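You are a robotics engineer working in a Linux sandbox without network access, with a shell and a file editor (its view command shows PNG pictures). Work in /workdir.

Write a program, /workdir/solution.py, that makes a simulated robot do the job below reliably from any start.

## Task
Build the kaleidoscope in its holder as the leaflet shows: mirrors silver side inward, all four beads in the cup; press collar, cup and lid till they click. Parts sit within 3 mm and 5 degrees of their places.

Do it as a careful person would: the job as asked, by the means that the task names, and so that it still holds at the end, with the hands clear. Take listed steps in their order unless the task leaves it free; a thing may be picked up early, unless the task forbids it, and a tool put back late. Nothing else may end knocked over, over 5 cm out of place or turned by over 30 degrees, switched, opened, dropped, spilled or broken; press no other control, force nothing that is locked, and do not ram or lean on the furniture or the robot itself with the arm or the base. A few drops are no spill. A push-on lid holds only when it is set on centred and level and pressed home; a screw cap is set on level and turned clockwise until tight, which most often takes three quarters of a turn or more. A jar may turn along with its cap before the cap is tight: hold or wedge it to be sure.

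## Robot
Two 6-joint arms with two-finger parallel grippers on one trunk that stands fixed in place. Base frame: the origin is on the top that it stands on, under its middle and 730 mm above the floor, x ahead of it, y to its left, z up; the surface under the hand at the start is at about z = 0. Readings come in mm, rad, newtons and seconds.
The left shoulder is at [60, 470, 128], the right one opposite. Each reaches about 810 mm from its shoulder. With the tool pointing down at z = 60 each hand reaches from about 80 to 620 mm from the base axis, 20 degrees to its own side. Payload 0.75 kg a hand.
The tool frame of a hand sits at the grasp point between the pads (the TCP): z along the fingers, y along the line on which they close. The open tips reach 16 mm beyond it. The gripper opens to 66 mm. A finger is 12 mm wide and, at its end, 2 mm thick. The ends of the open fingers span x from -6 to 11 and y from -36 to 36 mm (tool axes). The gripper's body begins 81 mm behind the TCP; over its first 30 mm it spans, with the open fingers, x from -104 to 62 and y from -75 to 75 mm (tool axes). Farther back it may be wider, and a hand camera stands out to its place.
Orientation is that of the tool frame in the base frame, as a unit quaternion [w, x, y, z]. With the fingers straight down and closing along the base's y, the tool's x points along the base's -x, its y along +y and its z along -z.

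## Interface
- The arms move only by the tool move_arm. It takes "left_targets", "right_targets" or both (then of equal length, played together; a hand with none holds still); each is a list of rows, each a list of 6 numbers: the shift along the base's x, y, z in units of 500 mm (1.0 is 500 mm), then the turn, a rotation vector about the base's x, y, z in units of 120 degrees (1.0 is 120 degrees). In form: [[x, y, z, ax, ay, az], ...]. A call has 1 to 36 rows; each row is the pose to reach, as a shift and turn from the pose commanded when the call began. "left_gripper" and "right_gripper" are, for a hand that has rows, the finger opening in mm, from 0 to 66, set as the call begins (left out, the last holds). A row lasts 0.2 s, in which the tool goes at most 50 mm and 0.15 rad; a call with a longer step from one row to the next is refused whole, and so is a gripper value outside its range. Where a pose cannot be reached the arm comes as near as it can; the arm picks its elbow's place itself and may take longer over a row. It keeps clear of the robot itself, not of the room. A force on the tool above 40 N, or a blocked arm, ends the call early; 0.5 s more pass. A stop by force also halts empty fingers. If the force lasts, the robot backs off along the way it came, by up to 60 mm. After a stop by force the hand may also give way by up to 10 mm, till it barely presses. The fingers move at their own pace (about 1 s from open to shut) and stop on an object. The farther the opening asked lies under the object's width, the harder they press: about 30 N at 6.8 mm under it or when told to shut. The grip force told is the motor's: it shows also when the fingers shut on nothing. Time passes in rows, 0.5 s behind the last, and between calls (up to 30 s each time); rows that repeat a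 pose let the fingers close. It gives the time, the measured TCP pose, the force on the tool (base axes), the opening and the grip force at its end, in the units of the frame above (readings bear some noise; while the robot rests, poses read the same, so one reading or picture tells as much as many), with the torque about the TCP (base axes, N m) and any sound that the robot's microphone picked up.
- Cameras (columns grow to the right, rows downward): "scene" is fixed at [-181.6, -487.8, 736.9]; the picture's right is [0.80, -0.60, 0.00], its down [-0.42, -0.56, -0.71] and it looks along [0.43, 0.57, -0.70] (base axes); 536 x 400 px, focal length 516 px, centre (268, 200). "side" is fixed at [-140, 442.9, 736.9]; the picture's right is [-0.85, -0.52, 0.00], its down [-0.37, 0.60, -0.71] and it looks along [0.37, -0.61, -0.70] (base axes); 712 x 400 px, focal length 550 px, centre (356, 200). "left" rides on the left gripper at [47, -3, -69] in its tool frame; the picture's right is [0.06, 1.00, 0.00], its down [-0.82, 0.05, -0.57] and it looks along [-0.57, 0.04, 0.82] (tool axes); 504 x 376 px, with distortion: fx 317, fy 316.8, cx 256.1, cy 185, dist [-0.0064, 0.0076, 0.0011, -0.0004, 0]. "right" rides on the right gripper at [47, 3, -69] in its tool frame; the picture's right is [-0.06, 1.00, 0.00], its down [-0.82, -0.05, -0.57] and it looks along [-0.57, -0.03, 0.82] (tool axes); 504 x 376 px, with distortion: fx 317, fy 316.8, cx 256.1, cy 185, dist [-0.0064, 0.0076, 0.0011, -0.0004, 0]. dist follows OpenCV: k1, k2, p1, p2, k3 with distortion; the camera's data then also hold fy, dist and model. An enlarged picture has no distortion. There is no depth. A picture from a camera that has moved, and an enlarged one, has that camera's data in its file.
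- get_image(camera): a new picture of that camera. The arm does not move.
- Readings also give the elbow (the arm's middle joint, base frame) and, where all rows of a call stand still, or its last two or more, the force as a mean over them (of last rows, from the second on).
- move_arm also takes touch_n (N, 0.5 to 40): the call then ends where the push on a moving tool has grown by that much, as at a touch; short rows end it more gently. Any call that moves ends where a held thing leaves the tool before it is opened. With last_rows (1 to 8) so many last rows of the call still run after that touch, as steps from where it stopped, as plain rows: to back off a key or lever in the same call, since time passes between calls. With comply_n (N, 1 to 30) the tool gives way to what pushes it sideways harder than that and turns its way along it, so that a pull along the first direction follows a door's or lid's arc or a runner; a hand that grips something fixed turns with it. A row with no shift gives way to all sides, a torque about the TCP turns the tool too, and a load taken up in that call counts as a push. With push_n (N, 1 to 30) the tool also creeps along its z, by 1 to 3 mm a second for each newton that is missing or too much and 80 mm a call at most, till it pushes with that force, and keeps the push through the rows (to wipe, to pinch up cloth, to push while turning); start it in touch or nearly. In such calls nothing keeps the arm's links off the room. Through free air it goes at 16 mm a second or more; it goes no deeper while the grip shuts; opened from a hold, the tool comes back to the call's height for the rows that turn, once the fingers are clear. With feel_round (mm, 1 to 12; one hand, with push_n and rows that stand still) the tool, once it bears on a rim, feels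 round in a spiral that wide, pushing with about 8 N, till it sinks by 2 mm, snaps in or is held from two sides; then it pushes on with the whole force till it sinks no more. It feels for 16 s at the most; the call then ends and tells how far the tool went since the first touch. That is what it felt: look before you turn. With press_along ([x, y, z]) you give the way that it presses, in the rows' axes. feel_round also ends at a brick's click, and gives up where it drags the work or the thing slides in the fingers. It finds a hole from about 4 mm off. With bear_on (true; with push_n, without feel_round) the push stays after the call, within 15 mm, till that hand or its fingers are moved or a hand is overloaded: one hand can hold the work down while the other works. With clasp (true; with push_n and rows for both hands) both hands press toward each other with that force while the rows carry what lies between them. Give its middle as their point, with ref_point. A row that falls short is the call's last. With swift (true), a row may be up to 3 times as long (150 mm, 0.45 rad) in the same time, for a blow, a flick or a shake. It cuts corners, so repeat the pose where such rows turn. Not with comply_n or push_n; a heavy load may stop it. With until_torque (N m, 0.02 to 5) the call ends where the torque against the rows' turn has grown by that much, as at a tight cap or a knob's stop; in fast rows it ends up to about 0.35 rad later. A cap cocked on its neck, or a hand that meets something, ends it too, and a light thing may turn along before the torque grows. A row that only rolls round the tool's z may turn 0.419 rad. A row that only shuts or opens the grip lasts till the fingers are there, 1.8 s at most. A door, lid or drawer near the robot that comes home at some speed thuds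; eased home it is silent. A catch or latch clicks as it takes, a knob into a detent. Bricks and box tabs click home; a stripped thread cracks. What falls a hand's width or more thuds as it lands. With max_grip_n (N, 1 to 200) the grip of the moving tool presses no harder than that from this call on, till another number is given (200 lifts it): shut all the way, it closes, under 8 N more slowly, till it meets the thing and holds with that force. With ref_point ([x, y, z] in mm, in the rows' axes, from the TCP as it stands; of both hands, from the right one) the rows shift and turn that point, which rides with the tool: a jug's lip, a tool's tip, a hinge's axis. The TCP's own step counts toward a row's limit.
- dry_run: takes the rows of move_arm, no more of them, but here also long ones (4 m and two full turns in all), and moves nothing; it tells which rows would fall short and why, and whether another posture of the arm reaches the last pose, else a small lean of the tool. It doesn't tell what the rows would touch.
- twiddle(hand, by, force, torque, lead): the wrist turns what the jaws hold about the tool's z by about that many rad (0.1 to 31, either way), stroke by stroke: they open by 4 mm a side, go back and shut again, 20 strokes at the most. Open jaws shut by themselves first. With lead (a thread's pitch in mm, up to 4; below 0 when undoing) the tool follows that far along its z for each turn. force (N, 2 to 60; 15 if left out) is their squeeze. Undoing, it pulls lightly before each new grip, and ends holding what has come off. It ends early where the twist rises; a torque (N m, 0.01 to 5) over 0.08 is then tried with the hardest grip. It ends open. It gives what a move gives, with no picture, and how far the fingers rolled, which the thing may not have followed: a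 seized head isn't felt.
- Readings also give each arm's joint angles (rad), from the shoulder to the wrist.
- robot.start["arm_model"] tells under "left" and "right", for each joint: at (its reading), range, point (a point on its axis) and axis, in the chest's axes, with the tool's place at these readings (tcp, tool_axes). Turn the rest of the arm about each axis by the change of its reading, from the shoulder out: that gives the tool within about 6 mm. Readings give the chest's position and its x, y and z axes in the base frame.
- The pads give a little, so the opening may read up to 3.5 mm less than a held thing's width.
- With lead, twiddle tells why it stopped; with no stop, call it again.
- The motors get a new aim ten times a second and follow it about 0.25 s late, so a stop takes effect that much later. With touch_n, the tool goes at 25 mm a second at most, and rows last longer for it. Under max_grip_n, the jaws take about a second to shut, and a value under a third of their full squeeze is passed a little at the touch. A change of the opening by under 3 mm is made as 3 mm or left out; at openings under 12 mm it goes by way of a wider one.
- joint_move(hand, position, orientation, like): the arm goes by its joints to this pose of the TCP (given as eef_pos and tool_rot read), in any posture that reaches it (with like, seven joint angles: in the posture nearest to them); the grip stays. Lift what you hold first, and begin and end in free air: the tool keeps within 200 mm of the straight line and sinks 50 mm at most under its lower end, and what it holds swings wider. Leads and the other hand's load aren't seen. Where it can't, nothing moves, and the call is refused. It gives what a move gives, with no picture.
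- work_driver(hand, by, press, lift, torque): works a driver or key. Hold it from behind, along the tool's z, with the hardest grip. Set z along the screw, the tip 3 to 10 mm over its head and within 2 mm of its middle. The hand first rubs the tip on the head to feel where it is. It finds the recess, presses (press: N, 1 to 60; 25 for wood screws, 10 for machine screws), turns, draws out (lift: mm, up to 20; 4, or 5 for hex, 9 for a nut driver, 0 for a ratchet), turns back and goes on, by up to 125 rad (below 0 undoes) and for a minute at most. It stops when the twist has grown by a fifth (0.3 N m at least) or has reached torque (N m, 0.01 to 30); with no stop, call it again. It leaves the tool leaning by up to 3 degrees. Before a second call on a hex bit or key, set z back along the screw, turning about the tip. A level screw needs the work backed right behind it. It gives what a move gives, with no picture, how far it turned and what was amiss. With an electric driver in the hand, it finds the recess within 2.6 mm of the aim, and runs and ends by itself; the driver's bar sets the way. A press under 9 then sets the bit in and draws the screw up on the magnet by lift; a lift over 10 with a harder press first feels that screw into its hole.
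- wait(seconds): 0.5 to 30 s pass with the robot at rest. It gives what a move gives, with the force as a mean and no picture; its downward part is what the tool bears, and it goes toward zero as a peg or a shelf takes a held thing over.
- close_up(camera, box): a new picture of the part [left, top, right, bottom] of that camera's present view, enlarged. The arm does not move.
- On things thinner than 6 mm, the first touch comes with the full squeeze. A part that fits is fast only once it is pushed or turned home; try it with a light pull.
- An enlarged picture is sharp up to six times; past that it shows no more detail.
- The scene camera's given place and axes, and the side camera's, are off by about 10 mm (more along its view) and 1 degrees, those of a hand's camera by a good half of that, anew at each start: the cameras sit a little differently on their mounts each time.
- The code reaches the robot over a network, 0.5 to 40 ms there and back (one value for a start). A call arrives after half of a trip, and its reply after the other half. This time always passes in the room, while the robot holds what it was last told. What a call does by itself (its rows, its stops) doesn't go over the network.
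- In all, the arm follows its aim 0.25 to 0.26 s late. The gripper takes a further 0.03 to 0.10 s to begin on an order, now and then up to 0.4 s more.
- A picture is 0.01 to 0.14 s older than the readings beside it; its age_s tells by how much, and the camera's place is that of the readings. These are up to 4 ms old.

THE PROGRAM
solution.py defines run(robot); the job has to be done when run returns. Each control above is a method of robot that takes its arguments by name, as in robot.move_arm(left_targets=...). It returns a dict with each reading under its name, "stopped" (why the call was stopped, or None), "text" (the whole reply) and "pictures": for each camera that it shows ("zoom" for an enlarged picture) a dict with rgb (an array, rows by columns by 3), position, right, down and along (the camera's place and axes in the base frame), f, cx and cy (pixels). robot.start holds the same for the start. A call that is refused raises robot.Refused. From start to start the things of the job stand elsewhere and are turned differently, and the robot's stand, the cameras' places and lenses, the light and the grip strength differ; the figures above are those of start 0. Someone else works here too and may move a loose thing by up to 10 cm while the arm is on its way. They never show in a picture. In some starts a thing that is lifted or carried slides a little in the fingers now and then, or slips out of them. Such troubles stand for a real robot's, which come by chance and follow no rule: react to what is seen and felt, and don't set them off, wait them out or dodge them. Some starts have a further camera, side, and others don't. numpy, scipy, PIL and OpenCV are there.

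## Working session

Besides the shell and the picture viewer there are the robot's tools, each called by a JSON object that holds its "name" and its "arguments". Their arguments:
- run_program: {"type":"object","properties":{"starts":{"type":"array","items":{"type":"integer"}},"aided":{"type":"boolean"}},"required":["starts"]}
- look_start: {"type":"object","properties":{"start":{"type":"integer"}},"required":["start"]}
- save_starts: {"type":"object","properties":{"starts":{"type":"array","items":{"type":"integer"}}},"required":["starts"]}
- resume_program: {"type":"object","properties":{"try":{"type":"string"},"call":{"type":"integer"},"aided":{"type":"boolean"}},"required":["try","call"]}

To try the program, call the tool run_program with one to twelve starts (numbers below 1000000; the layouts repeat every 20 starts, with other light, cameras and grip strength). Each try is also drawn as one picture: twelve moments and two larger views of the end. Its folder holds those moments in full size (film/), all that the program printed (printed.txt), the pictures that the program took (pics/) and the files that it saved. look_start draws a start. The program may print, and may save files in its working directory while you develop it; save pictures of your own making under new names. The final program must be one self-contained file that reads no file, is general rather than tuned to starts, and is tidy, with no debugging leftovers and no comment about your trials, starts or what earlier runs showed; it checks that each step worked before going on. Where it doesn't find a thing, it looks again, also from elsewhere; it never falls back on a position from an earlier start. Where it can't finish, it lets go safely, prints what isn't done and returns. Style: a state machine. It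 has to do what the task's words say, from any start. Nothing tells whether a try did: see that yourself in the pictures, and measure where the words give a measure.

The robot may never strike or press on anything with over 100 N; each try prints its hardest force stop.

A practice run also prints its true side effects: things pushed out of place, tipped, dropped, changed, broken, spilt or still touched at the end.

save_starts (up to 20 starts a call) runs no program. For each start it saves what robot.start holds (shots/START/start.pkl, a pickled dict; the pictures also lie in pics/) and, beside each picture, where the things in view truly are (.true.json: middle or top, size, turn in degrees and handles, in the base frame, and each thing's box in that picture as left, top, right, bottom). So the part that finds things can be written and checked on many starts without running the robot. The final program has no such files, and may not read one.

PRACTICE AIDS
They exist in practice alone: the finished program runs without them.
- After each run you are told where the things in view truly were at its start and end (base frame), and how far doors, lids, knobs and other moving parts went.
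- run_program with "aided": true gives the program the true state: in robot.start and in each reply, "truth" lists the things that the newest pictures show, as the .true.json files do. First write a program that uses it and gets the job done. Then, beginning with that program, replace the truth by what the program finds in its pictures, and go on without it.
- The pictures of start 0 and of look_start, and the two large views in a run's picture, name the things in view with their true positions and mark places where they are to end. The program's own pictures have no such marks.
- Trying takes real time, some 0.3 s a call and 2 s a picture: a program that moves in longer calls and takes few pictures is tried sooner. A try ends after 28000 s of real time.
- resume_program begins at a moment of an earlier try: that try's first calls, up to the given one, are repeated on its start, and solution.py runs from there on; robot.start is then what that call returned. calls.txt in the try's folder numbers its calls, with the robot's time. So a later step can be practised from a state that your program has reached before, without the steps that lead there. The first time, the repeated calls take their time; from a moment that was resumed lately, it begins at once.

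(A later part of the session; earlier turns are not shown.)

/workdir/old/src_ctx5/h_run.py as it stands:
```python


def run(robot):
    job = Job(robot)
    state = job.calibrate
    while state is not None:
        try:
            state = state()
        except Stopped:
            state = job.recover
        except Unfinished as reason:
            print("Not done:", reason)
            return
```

```bash
cd /workdir; cat src/f_plan.py src/h_run.py
```

```text
# ---------------------------------------------------------------- choosing a grasp

DOWN = np.diag([-1.0, 1.0, -1.0])
PLANNED_BEND = 0.6
Grasp = namedtuple("Grasp", "arm pick put opening over deepest")


class Part:
    """A thing to build in: where it lies now, if that is known, and where it is to sit."""

    def __init__(self, name, kind, seat, place=None, colour=None):
        self.name, self.kind, self.seat, self.place, self.colour = name, kind, seat, place, colour
        self.built = self.clicked = self.pushed = False
        self.tries = self.misses = 0
        self.failed = []

    def top(self):
        return self.place[2, 3] + self.kind.height

    def middle(self):
        return carry(self.place, Z * self.kind.height / 2)


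def box_points(low, high, step):
    spans = [np.linspace(a, b, int((b - a) / step) + 2) for a, b in zip(low, high)]
    return np.unique(np.stack(np.meshgrid(*spans), -1).reshape(-1, 3), axis=0)


# The rail, the two cameras and the wrist, in tip axes.
BODY_POINTS = np.concatenate([box_points((-32, -76, -127), (32, 76, -97), 12), box_points((-108, -26, -140), (-32, 26, -97), 13),
                              box_points((28, -24, -127), (62, 24, -80), 12), box_points((-45, -45, -230), (45, 45, -150), 30)])


def finger_points(opening):
    corners = np.array([finger_corners(opening, side, back, back)[[0, 4]]
                        for side in (-1, 1) for back in (0, 5, 10, 17, 25, 35, 47, 60, 75, 90)])
    front, rear = corners[:, 0], corners[:, 1]
    rear = np.c_[np.maximum(rear[:, 0], -30), rear[:, 1:]]
    return np.concatenate([front, rear, np.c_[front[:, 0], rear[:, 1:]], np.c_[rear[:, 0], front[:, 1:]],
                           np.c_[(front[:, 0] + rear[:, 0]) / 2, front[:, 1:]]])


def from_prism(aside, above):
    """The distance from an upright prism, given the distances beside and above it; below zero inside."""
    return np.hypot(aside.clip(0), above.clip(0)) + np.maximum(aside, above).clip(None, 0)


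def from_post(points, place, radius, top):
    local = carry(inv(place), points)
    return from_prism(np.hypot(local[:, 0], local[:, 1]) - radius, local[:, 2] - top)


def from_block(points, place, half):
    beyond = np.abs(carry(inv(place), points)) - half
    return from_prism(from_prism(beyond[:, 0], beyond[:, 1]), beyond[:, 2])


def from_board(points, steep=1):
    return from_prism(off_board(points)[0], steep * (points[:, 2] - BOARD_TOP))


def clearance(tip, opening, parts, trunk):
    """How near the hand comes to the kit, the table, the leaflet, the trunk and these parts."""
    fingers, body = carry(tip, finger_points(opening)), carry(tip, BODY_POINTS)
    points = np.r_[fingers, body]
    gaps = [from_post(points, np.eye(4), TUBE_RADIUS, TUBE_TOP), from_post(points, np.eye(4), HOLDER_RADIUS, HOLDER_TOP),
            from_post(points, trunk, 50, 60), from_post(points, trunk, 25, 400),
            body[:, 2] - 5, from_board(body) - 5, from_board(fingers, steep=10),
            (LEAFLET_FOOT + LEAFLET_LEAN * points[:, 2] - points[:, 0]) * 0.87 + 8]
    gaps += [from_block(points, pose(stand), STAND_HIGH) for stand in STANDS]
    for part in parts:
        if part.kind is MIRROR:
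            gaps.append(from_block(points, part.place, MIRROR_HIGH + 4 * X))
        elif part.place is not None:
            gaps.append(from_post(points, part.place, part.kind.radius, part.kind.height))
    return min(distances.min() for distances in gaps)


# For each kind: the height of the fingertips over its foot, and the opening before the grasp.
GRIPS = {"mirror": (85.0, 16.0), "collar": (17.0, 66.0), "cup": (15.0, 62.0), "lid": (2.5, 66.0), "bead": (3.0, 26.0)}


def holds(kind):
    """Poses of the fingertips in a part's axes, each with its pitch about the line on which they close."""
    height = GRIPS[kind.name][0]
    if kind is MIRROR:
        return [(pose(height * Z, rot(Z * side * np.pi / 2) @ DOWN), 0.0) for side in (-1, 1)]
    return [(pose((height + 4) * Z, rot(Z * yaw) @ rot(Y * pitch) @ DOWN) @ pose((4 - 4 * abs(np.sin(pitch))) * Z), pitch)
            for yaw in np.arange(0, 360, 10) * DEG for pitch in np.arange(-36, 37, 6) * DEG]


def choose_put(arm, part, hold, height, least_bend):
    """The easiest pose of the fingertips that sets the part on its seat from that height, or None."""
    choices = []
    for turn in [0.0] if part.kind is MIRROR else np.arange(0, 360, 15) * DEG:
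        put = part.seat @ pose(rotation=rot(Z * turn)) @ hold
        joints = arm.posture_for(pose((*put[:2, 3], height), put[:3, :3]), least_bend)
        if joints is not None and arm.posture_for(put) is not None:
            choices.append((0.3 * abs(joints[5]) + 2 * abs(np.sin(joints[5])) + 3 * abs(joints[3]) - 2 * min(joints[2], 1.1), put))
    return min(choices, key=lambda choice: choice[0], default=(0, None))[1]


def grasps(part, others, arms, height):
    """The grasps that an arm can make and carry to the seat at that height, those with most room and least lean first.

    Grasps like those that have failed on this part come later.
    """
    opening, trunk, up = GRIPS[part.kind.name][1], arms[0].true.base(), part.place[:3, 2]
    ranked = []
    for hold, pitch in holds(part.kind):
        pick = part.place @ hold
        lean = angle_between(pick[:3, 2], -Z)
        room = min(clearance(shifted(pick, up * rise), opening, others, trunk) for rise in (0, 35)) if lean < 40 * DEG else -99
        worth = min(room, 7) + 0.15 * min(room, 16) - 2 * lean - 5 * abs(pitch)
        for failed in part.failed:
            worth -= 3 * np.exp(-np.sum((gap(pick, failed) / np.repeat([15, 0.6], 3)) ** 2))
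        for arm in arms if room > -2 else ():
            reach = np.linalg.norm(carry(arm.true.base(), arm.chain.points[0]) - pick[:3, 3])
            ranked.append((worth - 0.01 * reach, arm, hold, pick))
    for _, arm, hold, pick in sorted(ranked, key=lambda item: -item[0]):
        spots = (*(pick[:3, 3] + 70 * up)[:2], height), pick[:3, 3] - 4 * up
        postures = [arm.posture_for(pose(spot, pick[:3, :3]), PLANNED_BEND) for spot in spots]
        if all(joints is not None and abs(joints[5]) < 2.75 for joints in postures):
            put = choose_put(arm, part, hold, height, PLANNED_BEND)
            if put is not None:
                yield Grasp(arm, pick, put, opening, *postures)


def run(robot):
    job = Job(robot)
    state, ending = job.calibrate, False
    while state is not None:
        try:
            state = state()
        except (Stopped, robot.Refused):
            state = None if ending else job.recover
        except Unfinished as reason:
            print("Giving up:", reason)
            state, ending = job.give_up, True
    left = [part.name for part in job.parts if not part.built]
    print("Not done: " + ", ".join(left) if left else "The kaleidoscope is built.")
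```

```bash
cd /workdir; cat src/g_job.py
```

```text
# ---------------------------------------------------------------- the job

SLOT_OFFSET, MIRROR_SEAT, COLLAR_SEAT, CUP_SEAT, LID_SEAT = 11.8, 16.0, 94.0, 120.0, 141.0
CUP_FLOOR, CUP_RIM, BEAD_CIRCLE = CUP_SEAT + 3.9, CUP_SEAT + CUP.height, 12.6
MOUTHS = {"mirror": TUBE_TOP, "collar": TUBE_TOP, "cup": COLLAR_SEAT + COLLAR.height, "bead": CUP_RIM, "lid": CUP_RIM}
PUSH_OPENINGS = {"collar": 44, "cup": 35, "lid": 0}
MOST_TRIES, MOST_MISHAPS = 12, 15

# Views of the left arm, mirrored for the right: the spot looked at, distance, yaw and slant in degrees.
SURVEY = [((-10, 50), 330, -90, 22), ((30, 110), 330, -150, 20), ((-10, 170), 300, -80, 8),
          ((-60, 120), 330, -20, 15), ((-20, 130), 320, 45, 22)]
# Places of the fingertips for a look at the top of the tube, in tip axes.
CHECK_SPOTS = [(12, 0, -40), (-5, 30, -40), (35, -20, -40)]
WATCHED = 150 * Z


class Unfinished(Exception):
    pass


def bead_spot(beads):
    """Where to let a bead go: by the cup's wall, clear of those in it and leaving room for more."""
    spots = BEAD_CIRCLE * heading(np.arange(0, 360, 10) * DEG)
    room = np.min([np.linalg.norm((spots - bead[:3, 3])[:, :2], axis=1) for bead in beads] + [np.full(len(spots), 99)], 0)
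    return pose(spots[np.abs(room - 18.5).argmin()] + CUP_FLOOR * Z)


def in_cup(foot):
    return foot[2] > TUBE_TOP and np.hypot(*foot[:2]) < 18


def park_pose(arm):
    return arm.true.base() @ pose((270, 390 * arm.side, 230), DOWN)


def watch_pose(arm, seat):
    """A pose from which the hand's camera sees both a face and an edge of a mirror over this seat."""
    bearings = arm.side * np.arange(50, 101, 10) * DEG
    bearing = max(bearings, key=lambda angle: abs(heading(angle) @ seat[:3, 0] * (heading(angle) @ seat[:3, 1])))
    turn = rot(Z * (bearing + np.pi)) @ rot(Y * -7 * DEG) @ DOWN
    return pose(WATCHED + 330 * heading(bearing) + 170 * Z - turn @ arm.mount[:3, 3], turn)


class Job:
    """The state machine: each state does one step, checks it, and returns the state that follows."""

    def __init__(self, robot):
        self.robot = robot
        self.arms = [Arm(robot, hand) for hand in ("left", "right")]
        self.parts = [Part(f"mirror {k + 1}", MIRROR, pose(rotation=rot(Z * k * 120 * DEG)) @ pose((SLOT_OFFSET, 0, MIRROR_SEAT)),
                           pose(stand)) for k, stand in enumerate(STANDS)]
        self.parts += [Part("collar", COLLAR, pose(COLLAR_SEAT * Z)), Part("cup", CUP, pose(CUP_SEAT * Z))]
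        self.parts += [Part(f"{colour} bead", BEAD, bead_spot([]), colour=colour) for colour in BEAD_COLOURS]
        self.parts += [Part("lid", LID, pose(LID_SEAT * Z))]
        self.arm, self.idle = self.arms
        self.part = self.grasp = self.held = None
        self.views, self.calibrated, self.mishaps = [], False, 0

    def others(self):
        return [part for part in self.parts if part is not self.part]

    def count_try(self):
        self.part.tries += 1
        if self.part.tries > MOST_TRIES:
            raise Unfinished(f"the {self.part.name} could not be built in")

    # ---- getting about

    def top(self):
        """The height of the tallest thing on the table, with the present part taken as built in."""
        seated = TUBE_TOP if self.part is None else self.part.seat[2, 3] + self.part.kind.height
        return max([seated] + [part.top() for part in self.parts if part.place is not None])

    def cruise(self, kind=None):
        return self.top() + (GRIPS["mirror"][0] + 18 if kind is MIRROR else 40)

    def lift_clear(self, arm, step=25):
        height = self.cruise(self.part.kind if self.held is not None and arm is self.arm else None)
        arm.rise_to(height, step)
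        return height

    def travel(self, arm, target):
        """Goes up, across above everything, and down to the target."""
        if np.all(np.abs(gap(target, arm.tip())) < (8, 8, 8, 0.05, 0.05, 0.05)):
            return
        height = self.lift_clear(arm)
        joints = arm.posture_for(shifted(target, Z * max(0, height - target[2, 3])))
        if joints is None:
            raise Stopped("out of reach")
        arm.sweep_to(joints)
        if target[2, 3] < height:
            arm.line_to(target, step=20)

    def use(self, arm, station=park_pose):
        """Makes this the working arm, and sends the other to its station."""
        self.arm, self.idle = sorted(self.arms, key=lambda other: other is not arm)
        self.travel(self.idle, station(self.idle))

    # ---- looking

    def look(self, arm, *close_up):
        view = arm.picture(*close_up)
        if self.held is not None:
            hide(view, self.part.kind, self.arm.tip() @ self.held)
        arm.learn_from(view, any(part.built for part in self.parts if part.kind is COLLAR))
        arm.place_view(view)
        return view

    def survey(self, look):
        """Views of the table from the working arm's side."""
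        arm, views = self.arm, []
        for (x, y), distance, yaw, slant in SURVEY:
            turn = rot(Z * arm.side * yaw * DEG) @ rot(Y * (35 - slant) * DEG) @ DOWN
            camera = pose(rotation=turn) @ arm.mount
            target = pose((x, arm.side * y, BOARD_TOP) - camera[:3, 2] * distance - camera[:3, 3], turn)
            if arm.posture_for(target) is not None:
                self.travel(arm, target)
                views.append(look(arm))
        return views

    def find(self, part, views):
        """Looks for a loose part all over the table."""
        if part.kind is BEAD:
            return find_bead(part.colour, views, (0, BOARD_TOP), on_table)
        if part.kind is MIRROR:
            return fit_mirror(views, pose(STANDS[self.parts.index(part)]))
        taken = [(other.middle(), other.kind.radius) for other in self.parts
                 if other is not part and other.place is not None and other.kind in (COLLAR, LID, CUP)]
        return find_round(part.kind, views, taken + [(np.zeros(3), HOLDER_RADIUS)])

    def find_again(self, part, views):
        """Looks for a loose part close to where it was."""
        if part.kind is BEAD:
            return find_bead(part.colour, views, (0, BOARD_TOP),
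                             lambda foot: on_table(foot) and np.linalg.norm(foot - part.place[:3, 3]) < 25)
        if part.kind is MIRROR:
            return fit_mirror(views, part.place)
        fit = fit_pose(part.kind.edges, views, part.place, weights((3, 3, 0.3), 0.5 * DEG), (8, 2), part.kind.contrast)
        return fit.pose if fit.found >= 70 and fit.share > 0.65 else fit_round(part.kind, views, part.middle())[0]

    def find_held(self, watched):
        """Finds how the part lies between the fingers. A mirror is seen edge on, so the idle hand looks too."""
        arm, kind = self.arm, self.part.kind
        views = [self.look(arm)]
        if kind is BEAD or (kind is MIRROR and not watched):
            return self.held
        if kind is MIRROR:
            views.append(self.look(self.idle, WATCHED, 170))
        views = [copy.copy(view) for view in views]
        for view in views:
            view.pose = inv(arm.tip()) @ (centred_on_tube(view) if kind is MIRROR else view.pose)
        held = fit_held(kind, views, self.held)
        return self.held if held is None else held

    def find_seated(self, part, view):
        """Looks for a part on its seat."""
        if part.kind is BEAD:
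            return find_bead(part.colour, [view], (CUP_FLOOR, CUP_FLOOR + 10), in_cup)
        if part.kind is MIRROR:
            return fit_mirror([view, self.look(self.idle, TUBE_TOP * Z, 120)], part.seat)
        fit = fit_pose(part.kind.edges, [view], part.seat, weights(2, 2 * DEG), (10, 5, 3), part.kind.contrast)
        return fit.pose if fit.share > 0.45 else None

    def holding(self):
        """Whether the opening of the shut fingers fits the part."""
        kind = self.part.kind
        return self.arm.opening > 0.5 if kind is MIRROR else abs(self.arm.opening + 1.5 - 2 * kind.radius) < 4

    # ---- where the hand has to be

    def over_part(self, rise):
        """The grasp's pose, drawn back till the fingertips are that far over the part's top."""
        part = self.part
        return shifted(self.grasp.pick, part.place[:3, 2] * (part.kind.height - GRIPS[part.kind.name][0] + rise))

    def seated_tip(self, height):
        """The tip's pose with the part's foot at that height over its seat, turned as planned."""
        part = self.part
        now = self.grasp.put @ self.held
        turn = part.seat[:3, :3] if part.kind is MIRROR else swing(now[:3, 2], Z) @ now[:3, :3]
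        aside = 0.9 * heading(2.4 * part.misses) if part.misses > 1 else 0
        return pose((*part.seat[:2, 3], height) + aside * np.ones(3), turn) @ inv(self.held)

    def foot_height(self):
        return carry(self.arm.tip(), self.held[:3, 3])[2]

    # ---- states

    def calibrate(self):
        """Finds the kit, and learns both arms' true poses from views of it."""
        for arm in self.arms:
            arm.sweep_to(arm.posture_for(park_pose(arm)))
            arm.anchor()
        kit = search_kit(View(self.robot.get_image(camera="scene")["pictures"]["scene"])).pose
        for arm in self.arms:
            arm.true = TrueArm(arm.chain, inv(pose(kit[:3, 3] * (1, 1, 0), rot(Z * rotvec(kit[:3, :3])[2]))))
        for arm in self.arms[::-1]:
            self.use(arm)
            views = self.survey(Arm.picture)
            arm.mount = fit_mount(views, arm.opening, arm.mount)[0]
            for view in views:
                arm.place_view(view)
                arm.learn_from(view)
            for view in views:
                arm.place_view(view)
            if len(arm.true.seen) < 3:
                raise Unfinished(f"the {arm.hand} hand's camera does not find the kit")
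            self.views += views
        self.calibrated = True
        return self.find_parts

    def find_parts(self):
        for kind in (COLLAR, LID, CUP, BEAD, MIRROR):
            for part in self.parts:
                if part.kind is kind and not part.built:
                    part.place = self.find(part, self.views)
        return self.check if self.part is not None and self.part.place is None else self.choose

    def look_around(self):
        """Takes new views of the whole table."""
        self.views = []
        for arm in (self.arm, self.idle):
            self.use(arm)
            self.lift_clear(arm)
            arm.grip(66)
            self.views += self.survey(self.look)
        for part in self.parts:
            if not part.built:
                part.place = None
        return self.find_parts

    def choose(self):
        """Takes up the next part of the leaflet, and chooses the arm and the grasp for it."""
        self.part = part = next((part for part in self.parts if not part.built), None)
        if part is None:
            return self.finish
        self.count_try()
        if part.place is None:
            return self.look_around
        if part.kind is BEAD:
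            part.seat = bead_spot([other.place for other in self.parts if other.kind is BEAD and other.built])
        station = (lambda idle: watch_pose(idle, part.seat)) if part.kind is MIRROR else park_pose
        for self.grasp in grasps(part, self.others(), self.arms, self.cruise(part.kind)):
            arm, over = self.grasp.arm, self.grasp.over
            self.lift_clear(arm)
            self.use(arm, station)
            if arm.may_follow(arm.sweep(arm.joints, over) + arm.sweep(over, self.grasp.deepest)):
                if part.kind is MIRROR:
                    self.look(self.idle)
                return self.approach
        raise Unfinished(f"the {part.name} cannot be reached")

    def approach(self):
        """Comes down toward the part in two stages, and finds it anew at each."""
        arm, part = self.arm, self.part
        arm.grip(self.grasp.opening)
        self.travel(arm, self.over_part(60))
        for rise in (60, 14):
            if rise < 60:
                arm.line_to(self.over_part(rise))
            views = [self.look(arm)]
            place = self.find_again(part, views)
            if place is None and part.kind is BEAD and rise == 60:
                continue
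            if place is None:
                part.failed.append(self.grasp.pick)
                part.place = self.find(part, views)
                return self.choose
            hold = inv(part.place) @ self.grasp.pick
            turn = place[:3, :3] if part.kind is MIRROR else swing(part.place[:3, 2], place[:3, 2]) @ part.place[:3, :3]
            moved = np.linalg.norm(place[:3, 3] - part.place[:3, 3]) + 50 * angle_between(place[:3, 2], part.place[:3, 2])
            part.place = pose(place[:3, 3], turn)
            if moved > 8:
                return self.choose
            self.grasp = self.grasp._replace(pick=part.place @ hold)
        return self.take

    def take(self):
        """Lowers the fingers round the part, shuts them and lifts it."""
        arm, part, pick = self.arm, self.part, self.grasp.pick
        way = -part.place[:3, 2]
        arm.line_to(self.over_part(5))
        arm.settle(pick, np.zeros(3), way, 0.8)
        arm.line_to(shifted(pick, -2 * way), step=6)
        arm.settle(pick, np.zeros(3), way, 0.8, rounds=4)
        for _ in range(3):
            short = (pick[:3, 3] - arm.tip()[:3, 3]) @ way
            if short > 1.2:
                arm.line_to(shifted(arm.tip(), short * way))
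        if (pick[:3, 3] - arm.tip()[:3, 3]) @ way < 3.5:
            arm.grip(0)
            if self.holding():
                self.held, part.place = inv(arm.tip()) @ part.place, None
                self.held[1, 3] = 0
                arm.line_to(shifted(arm.tip(), -way * (35 if part.kind is MIRROR else 15)), step=8)
                return self.carry_over
            arm.grip(self.grasp.opening)
        part.failed.append(pick)
        arm.line_to(self.over_part(30))
        return self.choose

    def carry_over(self):
        """Lifts the part clear, sees how it is held, and carries it over the tube."""
        arm, part = self.arm, self.part
        height = self.lift_clear(arm)
        self.held = self.find_held(watched=False)
        put = choose_put(arm, part, inv(self.held), height, 0.45)
        if put is not None:
            self.grasp = self.grasp._replace(put=put)
        self.travel(arm, self.seated_tip(max(MOUTHS[part.kind.name], MIRROR_SEAT + MIRROR.height) + 14))
        return self.aim

    def aim(self):
        """Lines the part up just over its mouth."""
        arm, mouth = self.arm, MOUTHS[self.part.kind.name]
        for height in (mouth + 8, mouth + 4):
            self.held = self.find_held(watched=True)
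            if not self.holding():
                raise Stopped("the part is gone")
            if height > mouth + 4:
                arm.settle(self.seated_tip(height), self.held[:3, 3], Z, 1.0, rounds=5)
            arm.line_to(self.seated_tip(height), step=6)
            arm.settle(self.seated_tip(height), self.held[:3, 3], Z, 0.5, rounds=8)
        if self.part.kind is BEAD:
            arm.line_to(self.seated_tip(CUP_RIM - 2))
            return self.drop_in
        return self.insert

    def insert(self):
        """Lowers the part into its mouth; if it is held up on the way, lifts it to aim anew."""
        arm, part = self.arm, self.part
        mouth = MOUTHS[part.kind.name]
        arm.clicked = False
        heights = [mouth - 7]
        if part.kind is MIRROR:
            heights += [65, max(MIRROR_SEAT + 1, TUBE_TOP + 8 - self.seated_tip(0)[2, 3])]
        for height in heights:
            arm.line_to(self.seated_tip(height), step=4 if height > 80 else 8)
            if self.foot_height() > height + (4 if height > 80 else 7):
                arm.rise_to(self.seated_tip(mouth + 14)[2, 3], step=8)
                part.misses += 1
                self.count_try()
                return self.aim
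        return self.drop_in if part.kind is MIRROR else self.press

    def press(self):
        """Presses the part home while holding it."""
        self.arm.press_down(self.seated_tip(self.part.seat[2, 3] - 6)[2, 3])
        self.part.clicked = self.arm.clicked
        return self.release

    def drop_in(self):
        """Lets a mirror or a bead sink the last bit, with the fingertips clear of the rim."""
        arm, part = self.arm, self.part
        if part.kind is MIRROR:
            arm.rise_to(TUBE_TOP + 8, step=4)
        arm.grip(9 if part.kind is MIRROR else 22)
        self.held = None
        return self.check

    def release(self):
        """Opens the hand, and dips it till the pressed part is seen to stay behind, as a rim may hook on a finger."""
        arm, part = self.arm, self.part
        seated, held = self.seated_tip(part.seat[2, 3]), self.held
        arm.grip(66)
        self.held = None
        for dip in (2, 4, 6, 6):
            arm.line_to(shifted(seated, -dip * Z), step=3)
            arm.line_to(shifted(seated, 6 * Z), step=3)
            view = self.look(arm)
            fits = [fit_pose(part.kind.edges, [view], shifted(arm.tip() @ held, side * arm.tip()[:3, 1] * (33 - part.kind.radius)),
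                             weights(1, 2 * DEG), (8, 3), part.kind.contrast) for side in (-1, 1)]
            stays = fit_pose(part.kind.edges, [view], part.seat, weights(1, DEG), (8, 3), part.kind.contrast)
            TRACE_RELEASE(stays, fits)
            if stays.found > 0.9 * max(fit.found for fit in fits):
                break
        return self.check

    def overlooks(self, top):
        """Poses of an upright hand, the working one if it can, whose camera looks down into the stack."""
        for spot in CHECK_SPOTS:
            for arm, yaw in itertools.product((self.arm, self.idle), np.array([0, 45, -45, 90, -90, 180]) * DEG):
                turn = rot(Z * yaw) @ swing(arm.tip()[:3, 2], -Z) @ arm.tip()[:3, :3]
                target = pose(top * Z + turn @ spot, turn)
                if arm.posture_for(target, PLANNED_BEND) is not None:
                    yield arm, target
                    break

    def check(self):
        """Sees that the part sits where it should; of beads, that all put in so far are in the cup."""
        part = self.part
        self.lift_clear(self.arm, step=10)
        unseen = [other for other in self.parts if other is part or (other.built and other.kind is part.kind is BEAD)]
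        for arm, target in self.overlooks(self.top()):
            if arm is not self.arm:
                self.use(arm)
            self.travel(arm, target)
            arm.grip(66)
            view = self.look(arm)
            for other in list(unseen):
                place = self.find_seated(other, view)
                if place is not None:
                    other.place, other.built = place, True
                    unseen.remove(other)
            if not unseen:
                break
        for other in unseen:
            other.place, other.built = None, False
        if part.built and part.kind.name in PUSH_OPENINGS and not part.clicked:
            return self.push_home
        return self.choose

    def push_home(self):
        """Presses a part that lies on its seat with the fingertips, till it clicks."""
        arm, part = self.arm, self.part
        self.count_try()
        target = pose((0, 0, part.top() + 5), arm.tip()[:3, :3])
        arm.grip(PUSH_OPENINGS[part.kind.name])
        arm.line_to(target, step=8)
        arm.settle(target, np.zeros(3), Z, 0.6)
        arm.clicked = False
        arm.line_to(shifted(target, -8 * Z), step=4)
        arm.press_down(part.seat[2, 3] + part.kind.height - 14)
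        part.clicked = arm.clicked or part.pushed
        part.pushed = True
        arm.rise_to(self.top() + 14, step=8)
        return self.check

    def recover(self):
        """After a move that ended early: gets into free air, and sees whether the part is still held."""
        self.mishaps += 1
        if self.mishaps > MOST_MISHAPS:
            raise Unfinished("the arms were stopped too often")
        for arm in self.arms:
            arm.relax()
        if not self.calibrated:
            return self.calibrate
        if self.held is not None and self.holding():
            return self.carry_over
        self.held = None
        if self.part is None or self.part.built:
            return self.choose
        if self.part.place is None:
            return self.check
        self.part.failed.append(self.grasp.pick)
        return self.choose

    def give_up(self):
        """Puts a part that is still held back where it was taken."""
        self.part, part = None, self.part
        if self.held is not None and self.grasp is not None:
            self.part = part
            self.travel(self.arm, shifted(self.grasp.pick, 40 * Z))
            self.arm.line_to(shifted(self.grasp.pick, Z), step=6)
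            self.arm.grip(self.grasp.opening)
            self.held = None
        return self.finish

    def finish(self):
        for arm in (self.arm, self.idle):
            self.travel(arm, park_pose(arm))
        return None
```

```bash
cd /workdir; cat src/c_kit.py src/e_parts.py
```

```text
# ---------------------------------------------------------------- the kit
# Kit axes: the origin is on the table under the holder, z is up and the mirror stands lie toward +y.

BOARD_LOW, BOARD_HIGH = np.array([-120.0, -230.0, 0.0]), np.array([80.0, 230.0, 12.0])
MAT_LOW, MAT_HIGH = np.array([-112.5, -222.7, 12.0]), np.array([72.6, -46.4, 12.15])
BOARD_TOP = BOARD_HIGH[2]
HOLDER_RADIUS, HOLDER_TOP = 36.25, 38.0
TUBE_RADIUS, TUBE_BORE, TUBE_TOP = 25.15, 22.55, 103.9
STANDS = [np.array([30.0, y, BOARD_TOP]) for y in (75, 135, 195)]
STAND_LOW, STAND_HIGH = np.array([-8.5, -20.3, 0.0]), np.array([8.5, 20.3, 20.4])
LEAFLET_FOOT, LEAFLET_LEAN = 135.0, 0.55
AREA_LOW, AREA_HIGH = np.array([-230.0, -380.0]), np.array([170.0, 380.0])


def rectangle_sides(low, high):
    corners = np.array([[low[0], low[1], 0], [high[0], low[1], 0], [high[0], high[1], 0], [low[0], high[1], 0]])
    return zip(corners, np.roll(corners, -1, 0), (-Y, X, Y, -X))


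def behind_kit(points, eye):
    hidden = behind_cylinder(points, eye, (0, 0), HOLDER_RADIUS + 1, 0, HOLDER_TOP + 1)
    hidden |= behind_cylinder(points, eye, (0, 0), TUBE_RADIUS + 1, 0, TUBE_TOP + 0.5)
    for stand in STANDS:
        hidden |= behind_box(points, eye, stand + STAND_LOW, stand + STAND_HIGH + 2 * Z)
    return hidden


def tube_edges(eye):
    outline = cylinder_outline(TUBE_RADIUS, HOLDER_TOP + 4, TUBE_TOP, eye, -BLUER)
    return join([pick(outline, outline.tag != 1), ring(TUBE_BORE, TUBE_TOP, BLUER)])


def kit_edges(eye, capped=False):
    """Board, mat, stands, holder and tube; a capped tube does not show its rim."""
    parts = []
    for a, b, out in rectangle_sides(BOARD_LOW, BOARD_HIGH):
        near = (eye - a) @ out > 0
        parts.append(line(a + BOARD_TOP * Z, b + BOARD_TOP * Z, out, -BRIGHTER if near else BLUER - 0.3 * Z, 5))
        if near:
            parts.append(line(a, b, out, BLUER, 8))
    for a, b, out in rectangle_sides(MAT_LOW, MAT_HIGH):
        parts.append(line(a + Z * MAT_HIGH[2], b + Z * MAT_HIGH[2], out, (BRIGHTER - BLUER) / 3, 4))
    for stand in STANDS:
        outline = box_outline(stand + STAND_LOW, stand + STAND_HIGH, eye, BRIGHTER, 8)
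        parts.append(pick(outline, outline.point[:, 2] < BOARD_TOP + STAND_HIGH[2] - 0.1))
    flat = join(parts)
    hidden = behind_cylinder(flat.point, eye, (0, 0), HOLDER_RADIUS + 2, 0, HOLDER_TOP + 2)
    for stand in STANDS:
        hidden |= behind_box(flat.point, eye, stand + STAND_LOW + 0.2, stand + STAND_HIGH - 0.2)
    low = join([pick(flat, ~hidden), cylinder_outline(HOLDER_RADIUS, BOARD_TOP, HOLDER_TOP, eye, BRIGHTER)])
    low = pick(low, ~behind_cylinder(low.point, eye, (0, 0), TUBE_RADIUS + 2, 0, TUBE_TOP + 2))
    edges = join([low, tube_edges(eye)])
    if capped:
        edges = pick(edges, ~behind_cylinder(edges.point, eye, (0, 0), 30, 86, 150))
    return edges


def centred_on_tube(view):
    """The camera's pose, shifted across its line of sight till the tube, which has some play, is at its place."""
    sight = np.r_[unit(view.pose[:3, 3] - TUBE_TOP * Z), 0, 0, 0]
    fit = fit_pose(tube_edges, [view], np.eye(4), weights(1, 0.02 * DEG) + 1e3 * np.outer(sight, sight), (6, 3, 2))
    return inv(fit.pose) @ view.pose if fit.share > 0.5 else view.pose


def search_kit(view):
    """The kit's pose in the view's outer axes, by a search over the reachable part of the table."""
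    maps = slope_maps(view, max(2.0, 5.0 * view.f / np.linalg.norm(view.pose[:3, 3] - 200 * X)))
    places = np.stack(np.meshgrid(np.arange(90, 420, 8.0), np.arange(-240, 241, 8.0), [0.0]), -1).reshape(-1, 3)
    eye, found = view.pose[:3, 3] - 200 * X, []
    for yaw in np.arange(-180, 180, 3) * DEG:
        turn = rot(Z * yaw)
        edges = kit_edges(eye @ turn)
        edges = pick(edges, np.arange(len(edges.tag)) % 6 == 0)
        points = places[:, None] + edges.point @ turn.T
        pixels = view.project(points)
        middle = len(places) // 2
        along = unit(view.project(points[middle] + edges.along @ turn.T) - pixels[middle])
        across = view.project(points[middle] + edges.across @ turn.T) - pixels[middle]
        normals = along[:, ::-1] * (1, -1)
        normals *= np.sign(np.sum(normals * across, 1))[:, None]
        change = sum(np.einsum("tnc,nc->tn", sample(m, pixels), edges.colour * normals[:, [k]]) for k, m in enumerate(maps))
        scores = np.sum(change.clip(-0.05, 0.3) * view.sees(pixels), 1)
        found.append((scores.max(), pose(places[scores.argmax()], turn)))
    found.sort(key=lambda item: -item[0])
    fits = [fit_pose(kit_edges, [view], guess, weights((30, 30, 12), (1.5 * DEG, 1.5 * DEG, 5 * DEG)), (12, 6, 3))
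            for _, guess in found[:5]]
    return max(fits, key=lambda fit: fit.found)


# ---------------------------------------------------------------- the hand
# Tip axes: the tool's axes, with the origin midway between the ends of the fingers.

TIP = pose((3.1, 0, 16))
FINGER_OUTER = np.array([4.92, 1.8, 0.14]), np.array([0.2, 0.444, -1])
FINGER_INNER = np.array([-4.92, -0.09, -0.1]), np.array([-0.363, 0.102, -1])


def finger_corners(opening, side, outer, inner):
    """A finger's outline: back along its outer edge, the two corners of its end, back along its inner edge."""
    corners = [FINGER_OUTER[0] + outer * FINGER_OUTER[1], FINGER_OUTER[0], FINGER_OUTER[0] * (1, 0, 1),
               FINGER_INNER[0], FINGER_INNER[0] + inner * FINGER_INNER[1]]
    return (np.array(corners) + Y * opening / 2) * (1, side, 1)


def finger_edges(opening):
    parts = []
    for side in (-1, 1):
        a, b, c, d, e = finger_corners(opening, side, 36, 50)
        parts += [line(a, b + 0.04 * (a - b), X, BRIGHTER, 1.0),
                  line(c + 0.1 * (d - c), d + 0.1 * (c - d), -side * Y, BRIGHTER, 0.4),
                  line(d + 0.06 * (e - d), e, -side * Y, BRIGHTER, 1.3)]
    return join(parts)


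def fit_mount(views, opening, nominal):
    """The camera's true pose in tip axes, from the fingers, which stay dark in all views."""
    view = copy.copy(views[0])
    view.rgb, view.pose, view.free = np.max([v.rgb for v in views], 0), nominal, np.ones_like(view.free)
    edges = finger_edges(opening)
    shown, _, normals = edges_in_view(lambda eye: edges, np.eye(4), view)
    across, deep = np.arange(-15, 15.1, 0.75), np.arange(-24, 24.1, 1.5)
    shifts = np.stack(np.meshgrid(across, across, deep), -1).reshape(-1, 3) @ nominal[:3, :3].T
    maps, scores = [m.mean(2) for m in slope_maps(view, 2.0)], []
    for some in np.array_split(shifts, 8):
        spots = view.project(some[:, None] + shown.point[::3])
        scores.append(sum(sample(m, spots) * normals[::3, k] for k, m in enumerate(maps)).clip(-0.1, 0.5).sum(1))
    guess = pose(shifts[np.concatenate(scores).argmax()])
    fit = fit_pose(lambda eye: edges, [view], guess, weights(20, 0.5 * DEG), (6, 3, 2), anchor=np.eye(4))
    return inv(fit.pose) @ nominal, fit


# ---------------------------------------------------------------- the parts
# A part's axes: the origin is in the middle of its foot and z is up; a mirror's silver side faces -x.

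Kind = namedtuple("Kind", "name radius height edges contrast rings")
MIRROR_LOW, MIRROR_HIGH = np.array([-1.2, -15.1, 0.0]), np.array([1.2, 15.1, 102.0])


def seen_through(edges, eye, radius, z):
    """The samples that a round opening at height z does not hide."""
    share = (z - edges.point[:, 2]) / (eye[2] - edges.point[:, 2])
    passing = edges.point + share[:, None] * (eye - edges.point)
    return pick(edges, (share <= 0) | (np.hypot(passing[:, 0], passing[:, 1]) < radius))


def can_edges(radius, low, high, eye, colour=ANY):
    top = ring(radius, high)
    return join([cylinder_outline(radius, low, high, eye, colour), pick(top, faces_eye(top, eye))])


def collar_edges(eye):
    inner = join([ring(26.8, 36), ring(21.5, 26), ring(21.5, 10)])
    return join([can_edges(28.65, 0, 36, eye, BLUER), seen_through(seen_through(inner, eye, 26.9, 36), eye, 21.4, 25.9)])


def cup_edges(eye):
    return join([can_edges(25.1, 0.8, 29, eye), ring(22.05, 30), ring(22.05, 3.9)])


def lid_edges(eye):
    return join([can_edges(28.65, 0, 11, eye), ring(25.5, 9)])


def mirror_edges(eye):
    """The outline of the blue back and sides, and that of the silver face unless it is seen at a graze."""
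    edges = box_outline(MIRROR_LOW, MIRROR_HIGH, eye, -BLUER, blank=-X)
    if -eye[0] > 0.25 * np.linalg.norm(eye):
        edges = join([edges, box_outline(MIRROR_LOW, MIRROR_HIGH * (-1, 1, 1), eye, ANY)])
    return edges


COLLAR = Kind("collar", 28.65, 36.0, collar_edges, 4.0, [(28.0, 36), (21.5, 26)])
CUP = Kind("cup", 25.1, 30.0, cup_edges, 2.0, [(23.6, 29.5), (22.5, 3)])
LID = Kind("lid", 28.65, 12.0, lid_edges, 2.0, [(28.4, 10)])
MIRROR = Kind("mirror", 15.1, 102.0, mirror_edges, 4.0, [])
BEAD = Kind("bead", 8.2, 15.0, None, 0.0, [])

# Least and greatest log ratios of red to green, then of blue to green.
BEAD_COLOURS = {"red": (0.68, 9, -0.72, 0.1), "green": (-9, 0.02, -9, -0.55),
                "orange": (0.58, 1.2, -9, -0.78), "purple": (0.25, 9, 0.22, 9)}


def off_board(spots):
    """How far outside the board's rim spots lie (below zero on the board), and which way is out."""
    middle, half = (BOARD_HIGH + BOARD_LOW)[:2] / 2, (BOARD_HIGH - BOARD_LOW)[:2] / 2
    local = spots[..., :2] - middle
    beyond = np.abs(local) - half
    outside = beyond.max(-1, keepdims=True) > 0
    way = unit(np.where(outside, beyond.clip(0), beyond == beyond.max(-1, keepdims=True)) * np.sign(local))
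    return np.where(outside[..., 0], np.linalg.norm(beyond.clip(0), axis=-1), beyond.max(-1)), way


def resting(radius, spots):
    """Feet and axes of a round part at these spots: on the board, on the table, or leaning between them."""
    out, way = off_board(spots)
    slant = np.maximum(radius + out, BOARD_TOP + 5)
    for _ in range(3):
        slant = np.maximum(radius + out / np.sqrt(1 - (BOARD_TOP / slant) ** 2), BOARD_TOP + 5)
    sine = BOARD_TOP / slant
    upright = np.broadcast_to(Z, (len(out), 3))
    cases = [(out < 2, BOARD_TOP + 0 * out, upright), (out > radius - 2, 0 * out, upright),
             ((out > -5) & (slant < 2 * radius), radius * sine, np.c_[way * sine[:, None], np.sqrt(1 - sine ** 2)])]
    return (np.concatenate([np.c_[spots[:, :2], z][fits] for fits, z, _ in cases]),
            np.concatenate([axes[fits] for fits, _, axes in cases]))


def grid(low, high, step):
    return np.stack(np.meshgrid(np.arange(low[0], high[0], step), np.arange(low[1], high[1], step)), -1).reshape(-1, 2)


def edge_grain(view, blur):
    """The way that edges run around each pixel, weak or strong, as the cosine and sine of twice its angle."""
    right, down = slope_maps(view, 0.9)
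    scale = 1 / (np.sum(right ** 2 + down ** 2, 2) + 0.015 ** 2)
    grain = np.dstack([np.sum(right ** 2 - down ** 2, 2) * scale, 2 * np.sum(right * down, 2) * scale])
    return cv2.GaussianBlur(grain, (0, 0), blur)


def ring_scores(kind, views, feet, axes, count=18):
    """How well the views show the part's rings, all the way round, at each of these places."""
    first = unit(np.cross(axes, X))
    angles = np.arange(count)[:, None] * 2 * np.pi / count
    out = np.cos(angles) * first[:, None] + np.sin(angles) * np.cross(axes, first)[:, None]
    total, seen = np.zeros((2, len(feet), len(kind.rings), count))
    for view in views:
        near = np.linalg.norm(view.project(feet) - (view.cx, view.cy), axis=1) < 0.7 * view.width
        if not near.any():
            continue
        grain = edge_grain(view, 1.3 * max(1.0, view.f / np.median(np.linalg.norm(feet[near] - view.pose[:3, 3], axis=1))))
        for k, (radius, z) in enumerate(kind.rings):
            pixels = view.project((feet + z * axes)[near, None] + radius * out[near])
            u, v = np.moveaxis(unit(np.roll(pixels, 1, 1) - np.roll(pixels, -1, 1)), -1, 0)
            found, shown = sample(grain, pixels), view.sees(pixels)
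            total[near, k] += (found[..., 0] * (v * v - u * u) - found[..., 1] * 2 * u * v) * shown
            seen[near, k] += shown
    scores = np.sort((total / (seen + 0.5)).reshape(len(feet), -1), 1)
    return scores[:, scores.shape[1] // 9:scores.shape[1] * 2 // 3].mean(1)


def best_apart(spots, scores, apart, count):
    """Indices of the best spots that lie at least that far apart."""
    scores, out = scores.copy(), []
    while len(out) < count and scores.max(initial=0) > 0:
        out.append(scores.argmax())
        scores[np.linalg.norm(spots[:, :2] - spots[out[-1], :2], axis=1) < apart] = 0
    return out


def hooked(kind, middle):
    """Feet and axes of a part that leans over a corner of the board, with its middle near this spot."""
    corner = np.where(middle[:2] > (BOARD_LOW + BOARD_HIGH)[:2] / 2, BOARD_HIGH[:2], BOARD_LOW[:2])
    if np.linalg.norm(middle[:2] - corner) > kind.radius + 6:
        return np.zeros((2, 0, 3))
    turns = np.arctan2(*np.sign(corner)[::-1]) + np.arange(-60, 61, 12) * DEG
    axes = np.array([np.sin(lean) * way + np.cos(lean) * Z for lean in np.arange(12, 29, 4) * DEG for way in heading(turns)])
    spots = grid(middle[:2] - 4.5, middle[:2] + 4.6, 1.5)
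    feet = [np.c_[spots - axis[:2] * kind.height / 2, np.full(len(spots), kind.radius * np.hypot(*axis[:2]))] for axis in axes]
    return np.concatenate(feet), np.repeat(axes, len(spots), 0)


def fit_round(kind, views, middle):
    """The pose of a collar, cup or lid that rests near this spot, and how well it fits; no pose where it is not."""
    reach = 3.0 * max(1.0, views[-1].f / views[-1].pose[2, 3])
    feet, axes = resting(kind.radius, grid(middle[:2] - 12, middle[:2] + 12.1, 1.0))
    level = axes[:, 2] == 1
    best = (None, 0.0)
    for feet, axes, lean in ((feet[level], axes[level], 0.2), (feet[~level], axes[~level], 1.5), (*hooked(kind, middle), 2.5)):
        scores = ring_scores(kind, views, feet, axes) if len(feet) else np.zeros(0)
        for k in best_apart(feet, scores, 2.5, 3):
            fit = fit_pose(kind.edges, views, pose(feet[k], swing(Z, axes[k])), weights((3, 3, lean / 2), lean * DEG),
                           (reach, 2), kind.contrast)
            worth = fit.share - 0.01 * lean
            if fit.found >= 70 and worth > max(best[1], 0.48):
                best = (fit.pose, worth)
    return best


def find_round(kind, views, taken):
    """The pose of a collar, cup or lid anywhere on the table, or None; taken lists where other things are."""
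    feet, axes = resting(kind.radius, grid(AREA_LOW, AREA_HIGH, 3.0))
    scores = ring_scores(kind, views, feet, axes)
    middles = feet + axes * kind.height / 2
    for middle, radius in taken:
        scores[np.linalg.norm(middles[:, :2] - middle[:2], axis=1) < radius + kind.radius - 8] = 0
    fits = [fit_round(kind, views, middles[k]) for k in best_apart(middles, scores, 10, 3)]
    return max(fits, key=lambda fit: fit[1], default=[None])[0]


def colour_blobs(view, colour):
    """Rays to the middles of the patches of a bead's colour, and their radii as angles."""
    logs = np.log(cv2.GaussianBlur(view.rgb, (0, 0), 1.0) + 4)
    red, blue, limits = logs[..., 0] - logs[..., 1], logs[..., 2] - logs[..., 1], BEAD_COLOURS[colour]
    mask = (red > limits[0]) & (red < limits[1]) & (blue > limits[2]) & (blue < limits[3]) & (logs.max(2) > 3.3)
    mask = cv2.morphologyEx(mask.astype(np.uint8), cv2.MORPH_CLOSE, np.ones((3, 3), np.uint8))
    hulls = [cv2.moments(cv2.convexHull(c)) for c in cv2.findContours(mask, cv2.RETR_EXTERNAL, cv2.CHAIN_APPROX_SIMPLE)[0]]
    blobs = np.array([(m["m10"] / m["m00"], m["m01"] / m["m00"], m["m00"]) for m in hulls if m["m00"] > 20]).reshape(-1, 3)
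    rays = view.rays(blobs[:, :2])
    return rays, (np.sqrt(blobs[:, 2] / np.pi) + 0.7) / view.f * (rays @ view.pose[:3, 2]) ** 1.5


def find_bead(colour, views, levels, allowed):
    """The pose of the bead that the views agree on, with its foot at one of the levels, or None."""
    sightings = []
    for view in views:
        for ray, size in zip(*colour_blobs(view, colour)):
            for level in levels:
                distance = (level + BEAD.height / 2 - view.pose[2, 3]) / min(ray[2], -1e-3)
                foot, ratio = view.pose[:3, 3] + distance * ray - Z * BEAD.height / 2, size * distance / BEAD.radius
                if 0.6 < ratio < 1.4 and allowed(foot):
                    sightings.append((foot, np.exp(-0.5 * ((ratio - 1) / 0.2) ** 2)))
    best, best_score = None, 0.25
    for foot, _ in sightings:
        near = [(spot, worth) for spot, worth in sightings if np.linalg.norm(spot - foot) < 5]
        shown = sum(view.sees(view.project(foot + Z * BEAD.height / 2), 8) for view in views)
        score = sum(worth for _, worth in near) / (max(shown, len(near)) + 1.2)
        if score > best_score:
            best, best_score = pose(np.average([s for s, _ in near], 0, [w ** 3 for _, w in near])), score
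    return best


def on_table(foot):
    """Whether a bead's foot at this height agrees with what lies under it."""
    out = off_board(foot)[0]
    inside = np.all(foot[:2] > AREA_LOW) and np.all(foot[:2] < AREA_HIGH)
    return inside and (out < 2 if foot[2] > BOARD_TOP / 2 else out > BEAD.radius - 4)


def among_kit(kind, place):
    """The edge model of a part at about this place, less what the kit hides."""
    def model(eye):
        edges = kind.edges(eye)
        return pick(edges, ~behind_kit(carry(place, edges.point), carry(place, eye)))

    return model


def fit_mirror(views, place):
    """The pose of a mirror that stands in a stand or a slot at about this place, or None."""
    prior = weights((0.5, 0.7, 0.3), np.array([0.5, 1, 2]) * DEG)
    fit = fit_pose(among_kit(MIRROR, place), views, place, prior, (10, 4), MIRROR.contrast)
    return fit.pose if fit.found > 15 and fit.share > 0.4 else None


def fit_held(kind, views, held):
    """The pose in tip axes of a part between the fingers, or None; the views are in tip axes too."""
    def attempt(guess, shift, turn, reaches):
        prior = moved_weights(weights((shift, 1, shift), np.array([1.5, turn, 1.5]) * DEG), held[:3, 3])
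        return fit_pose(kind.edges, views, guess, prior, reaches, kind.contrast, held)

    best = attempt(held, 0.8, 2, (8, 3))
    turns = range(-6, 7, 3) if kind is MIRROR else range(-14, 15, 7)
    slid = max((attempt(pose((aside, 0, deeper), rot(Y * turn * DEG)) @ held, 4, 8, (14, 6, 3))
                for aside in (-4, 0, 4) for deeper in (-3, 2, 7) for turn in turns), key=lambda fit: fit.found)
    best = slid if slid.found > 1.04 * best.found + 1 else best
    return best.pose if best.found > 40 and best.share > 0.45 else None


def hide(view, kind, place):
    """Masks a part in a view."""
    if kind is MIRROR:
        points = box_points(MIRROR_LOW - 1, MIRROR_HIGH + 1, 200)
    else:
        points = np.r_[ring(kind.radius + 1.5, -1).point, ring(kind.radius + 1.5, kind.height + 1).point]
    cv2.fillPoly(view.free, [cv2.convexHull(view.project(carry(place, points)).round().astype(np.int32))], 0)
```

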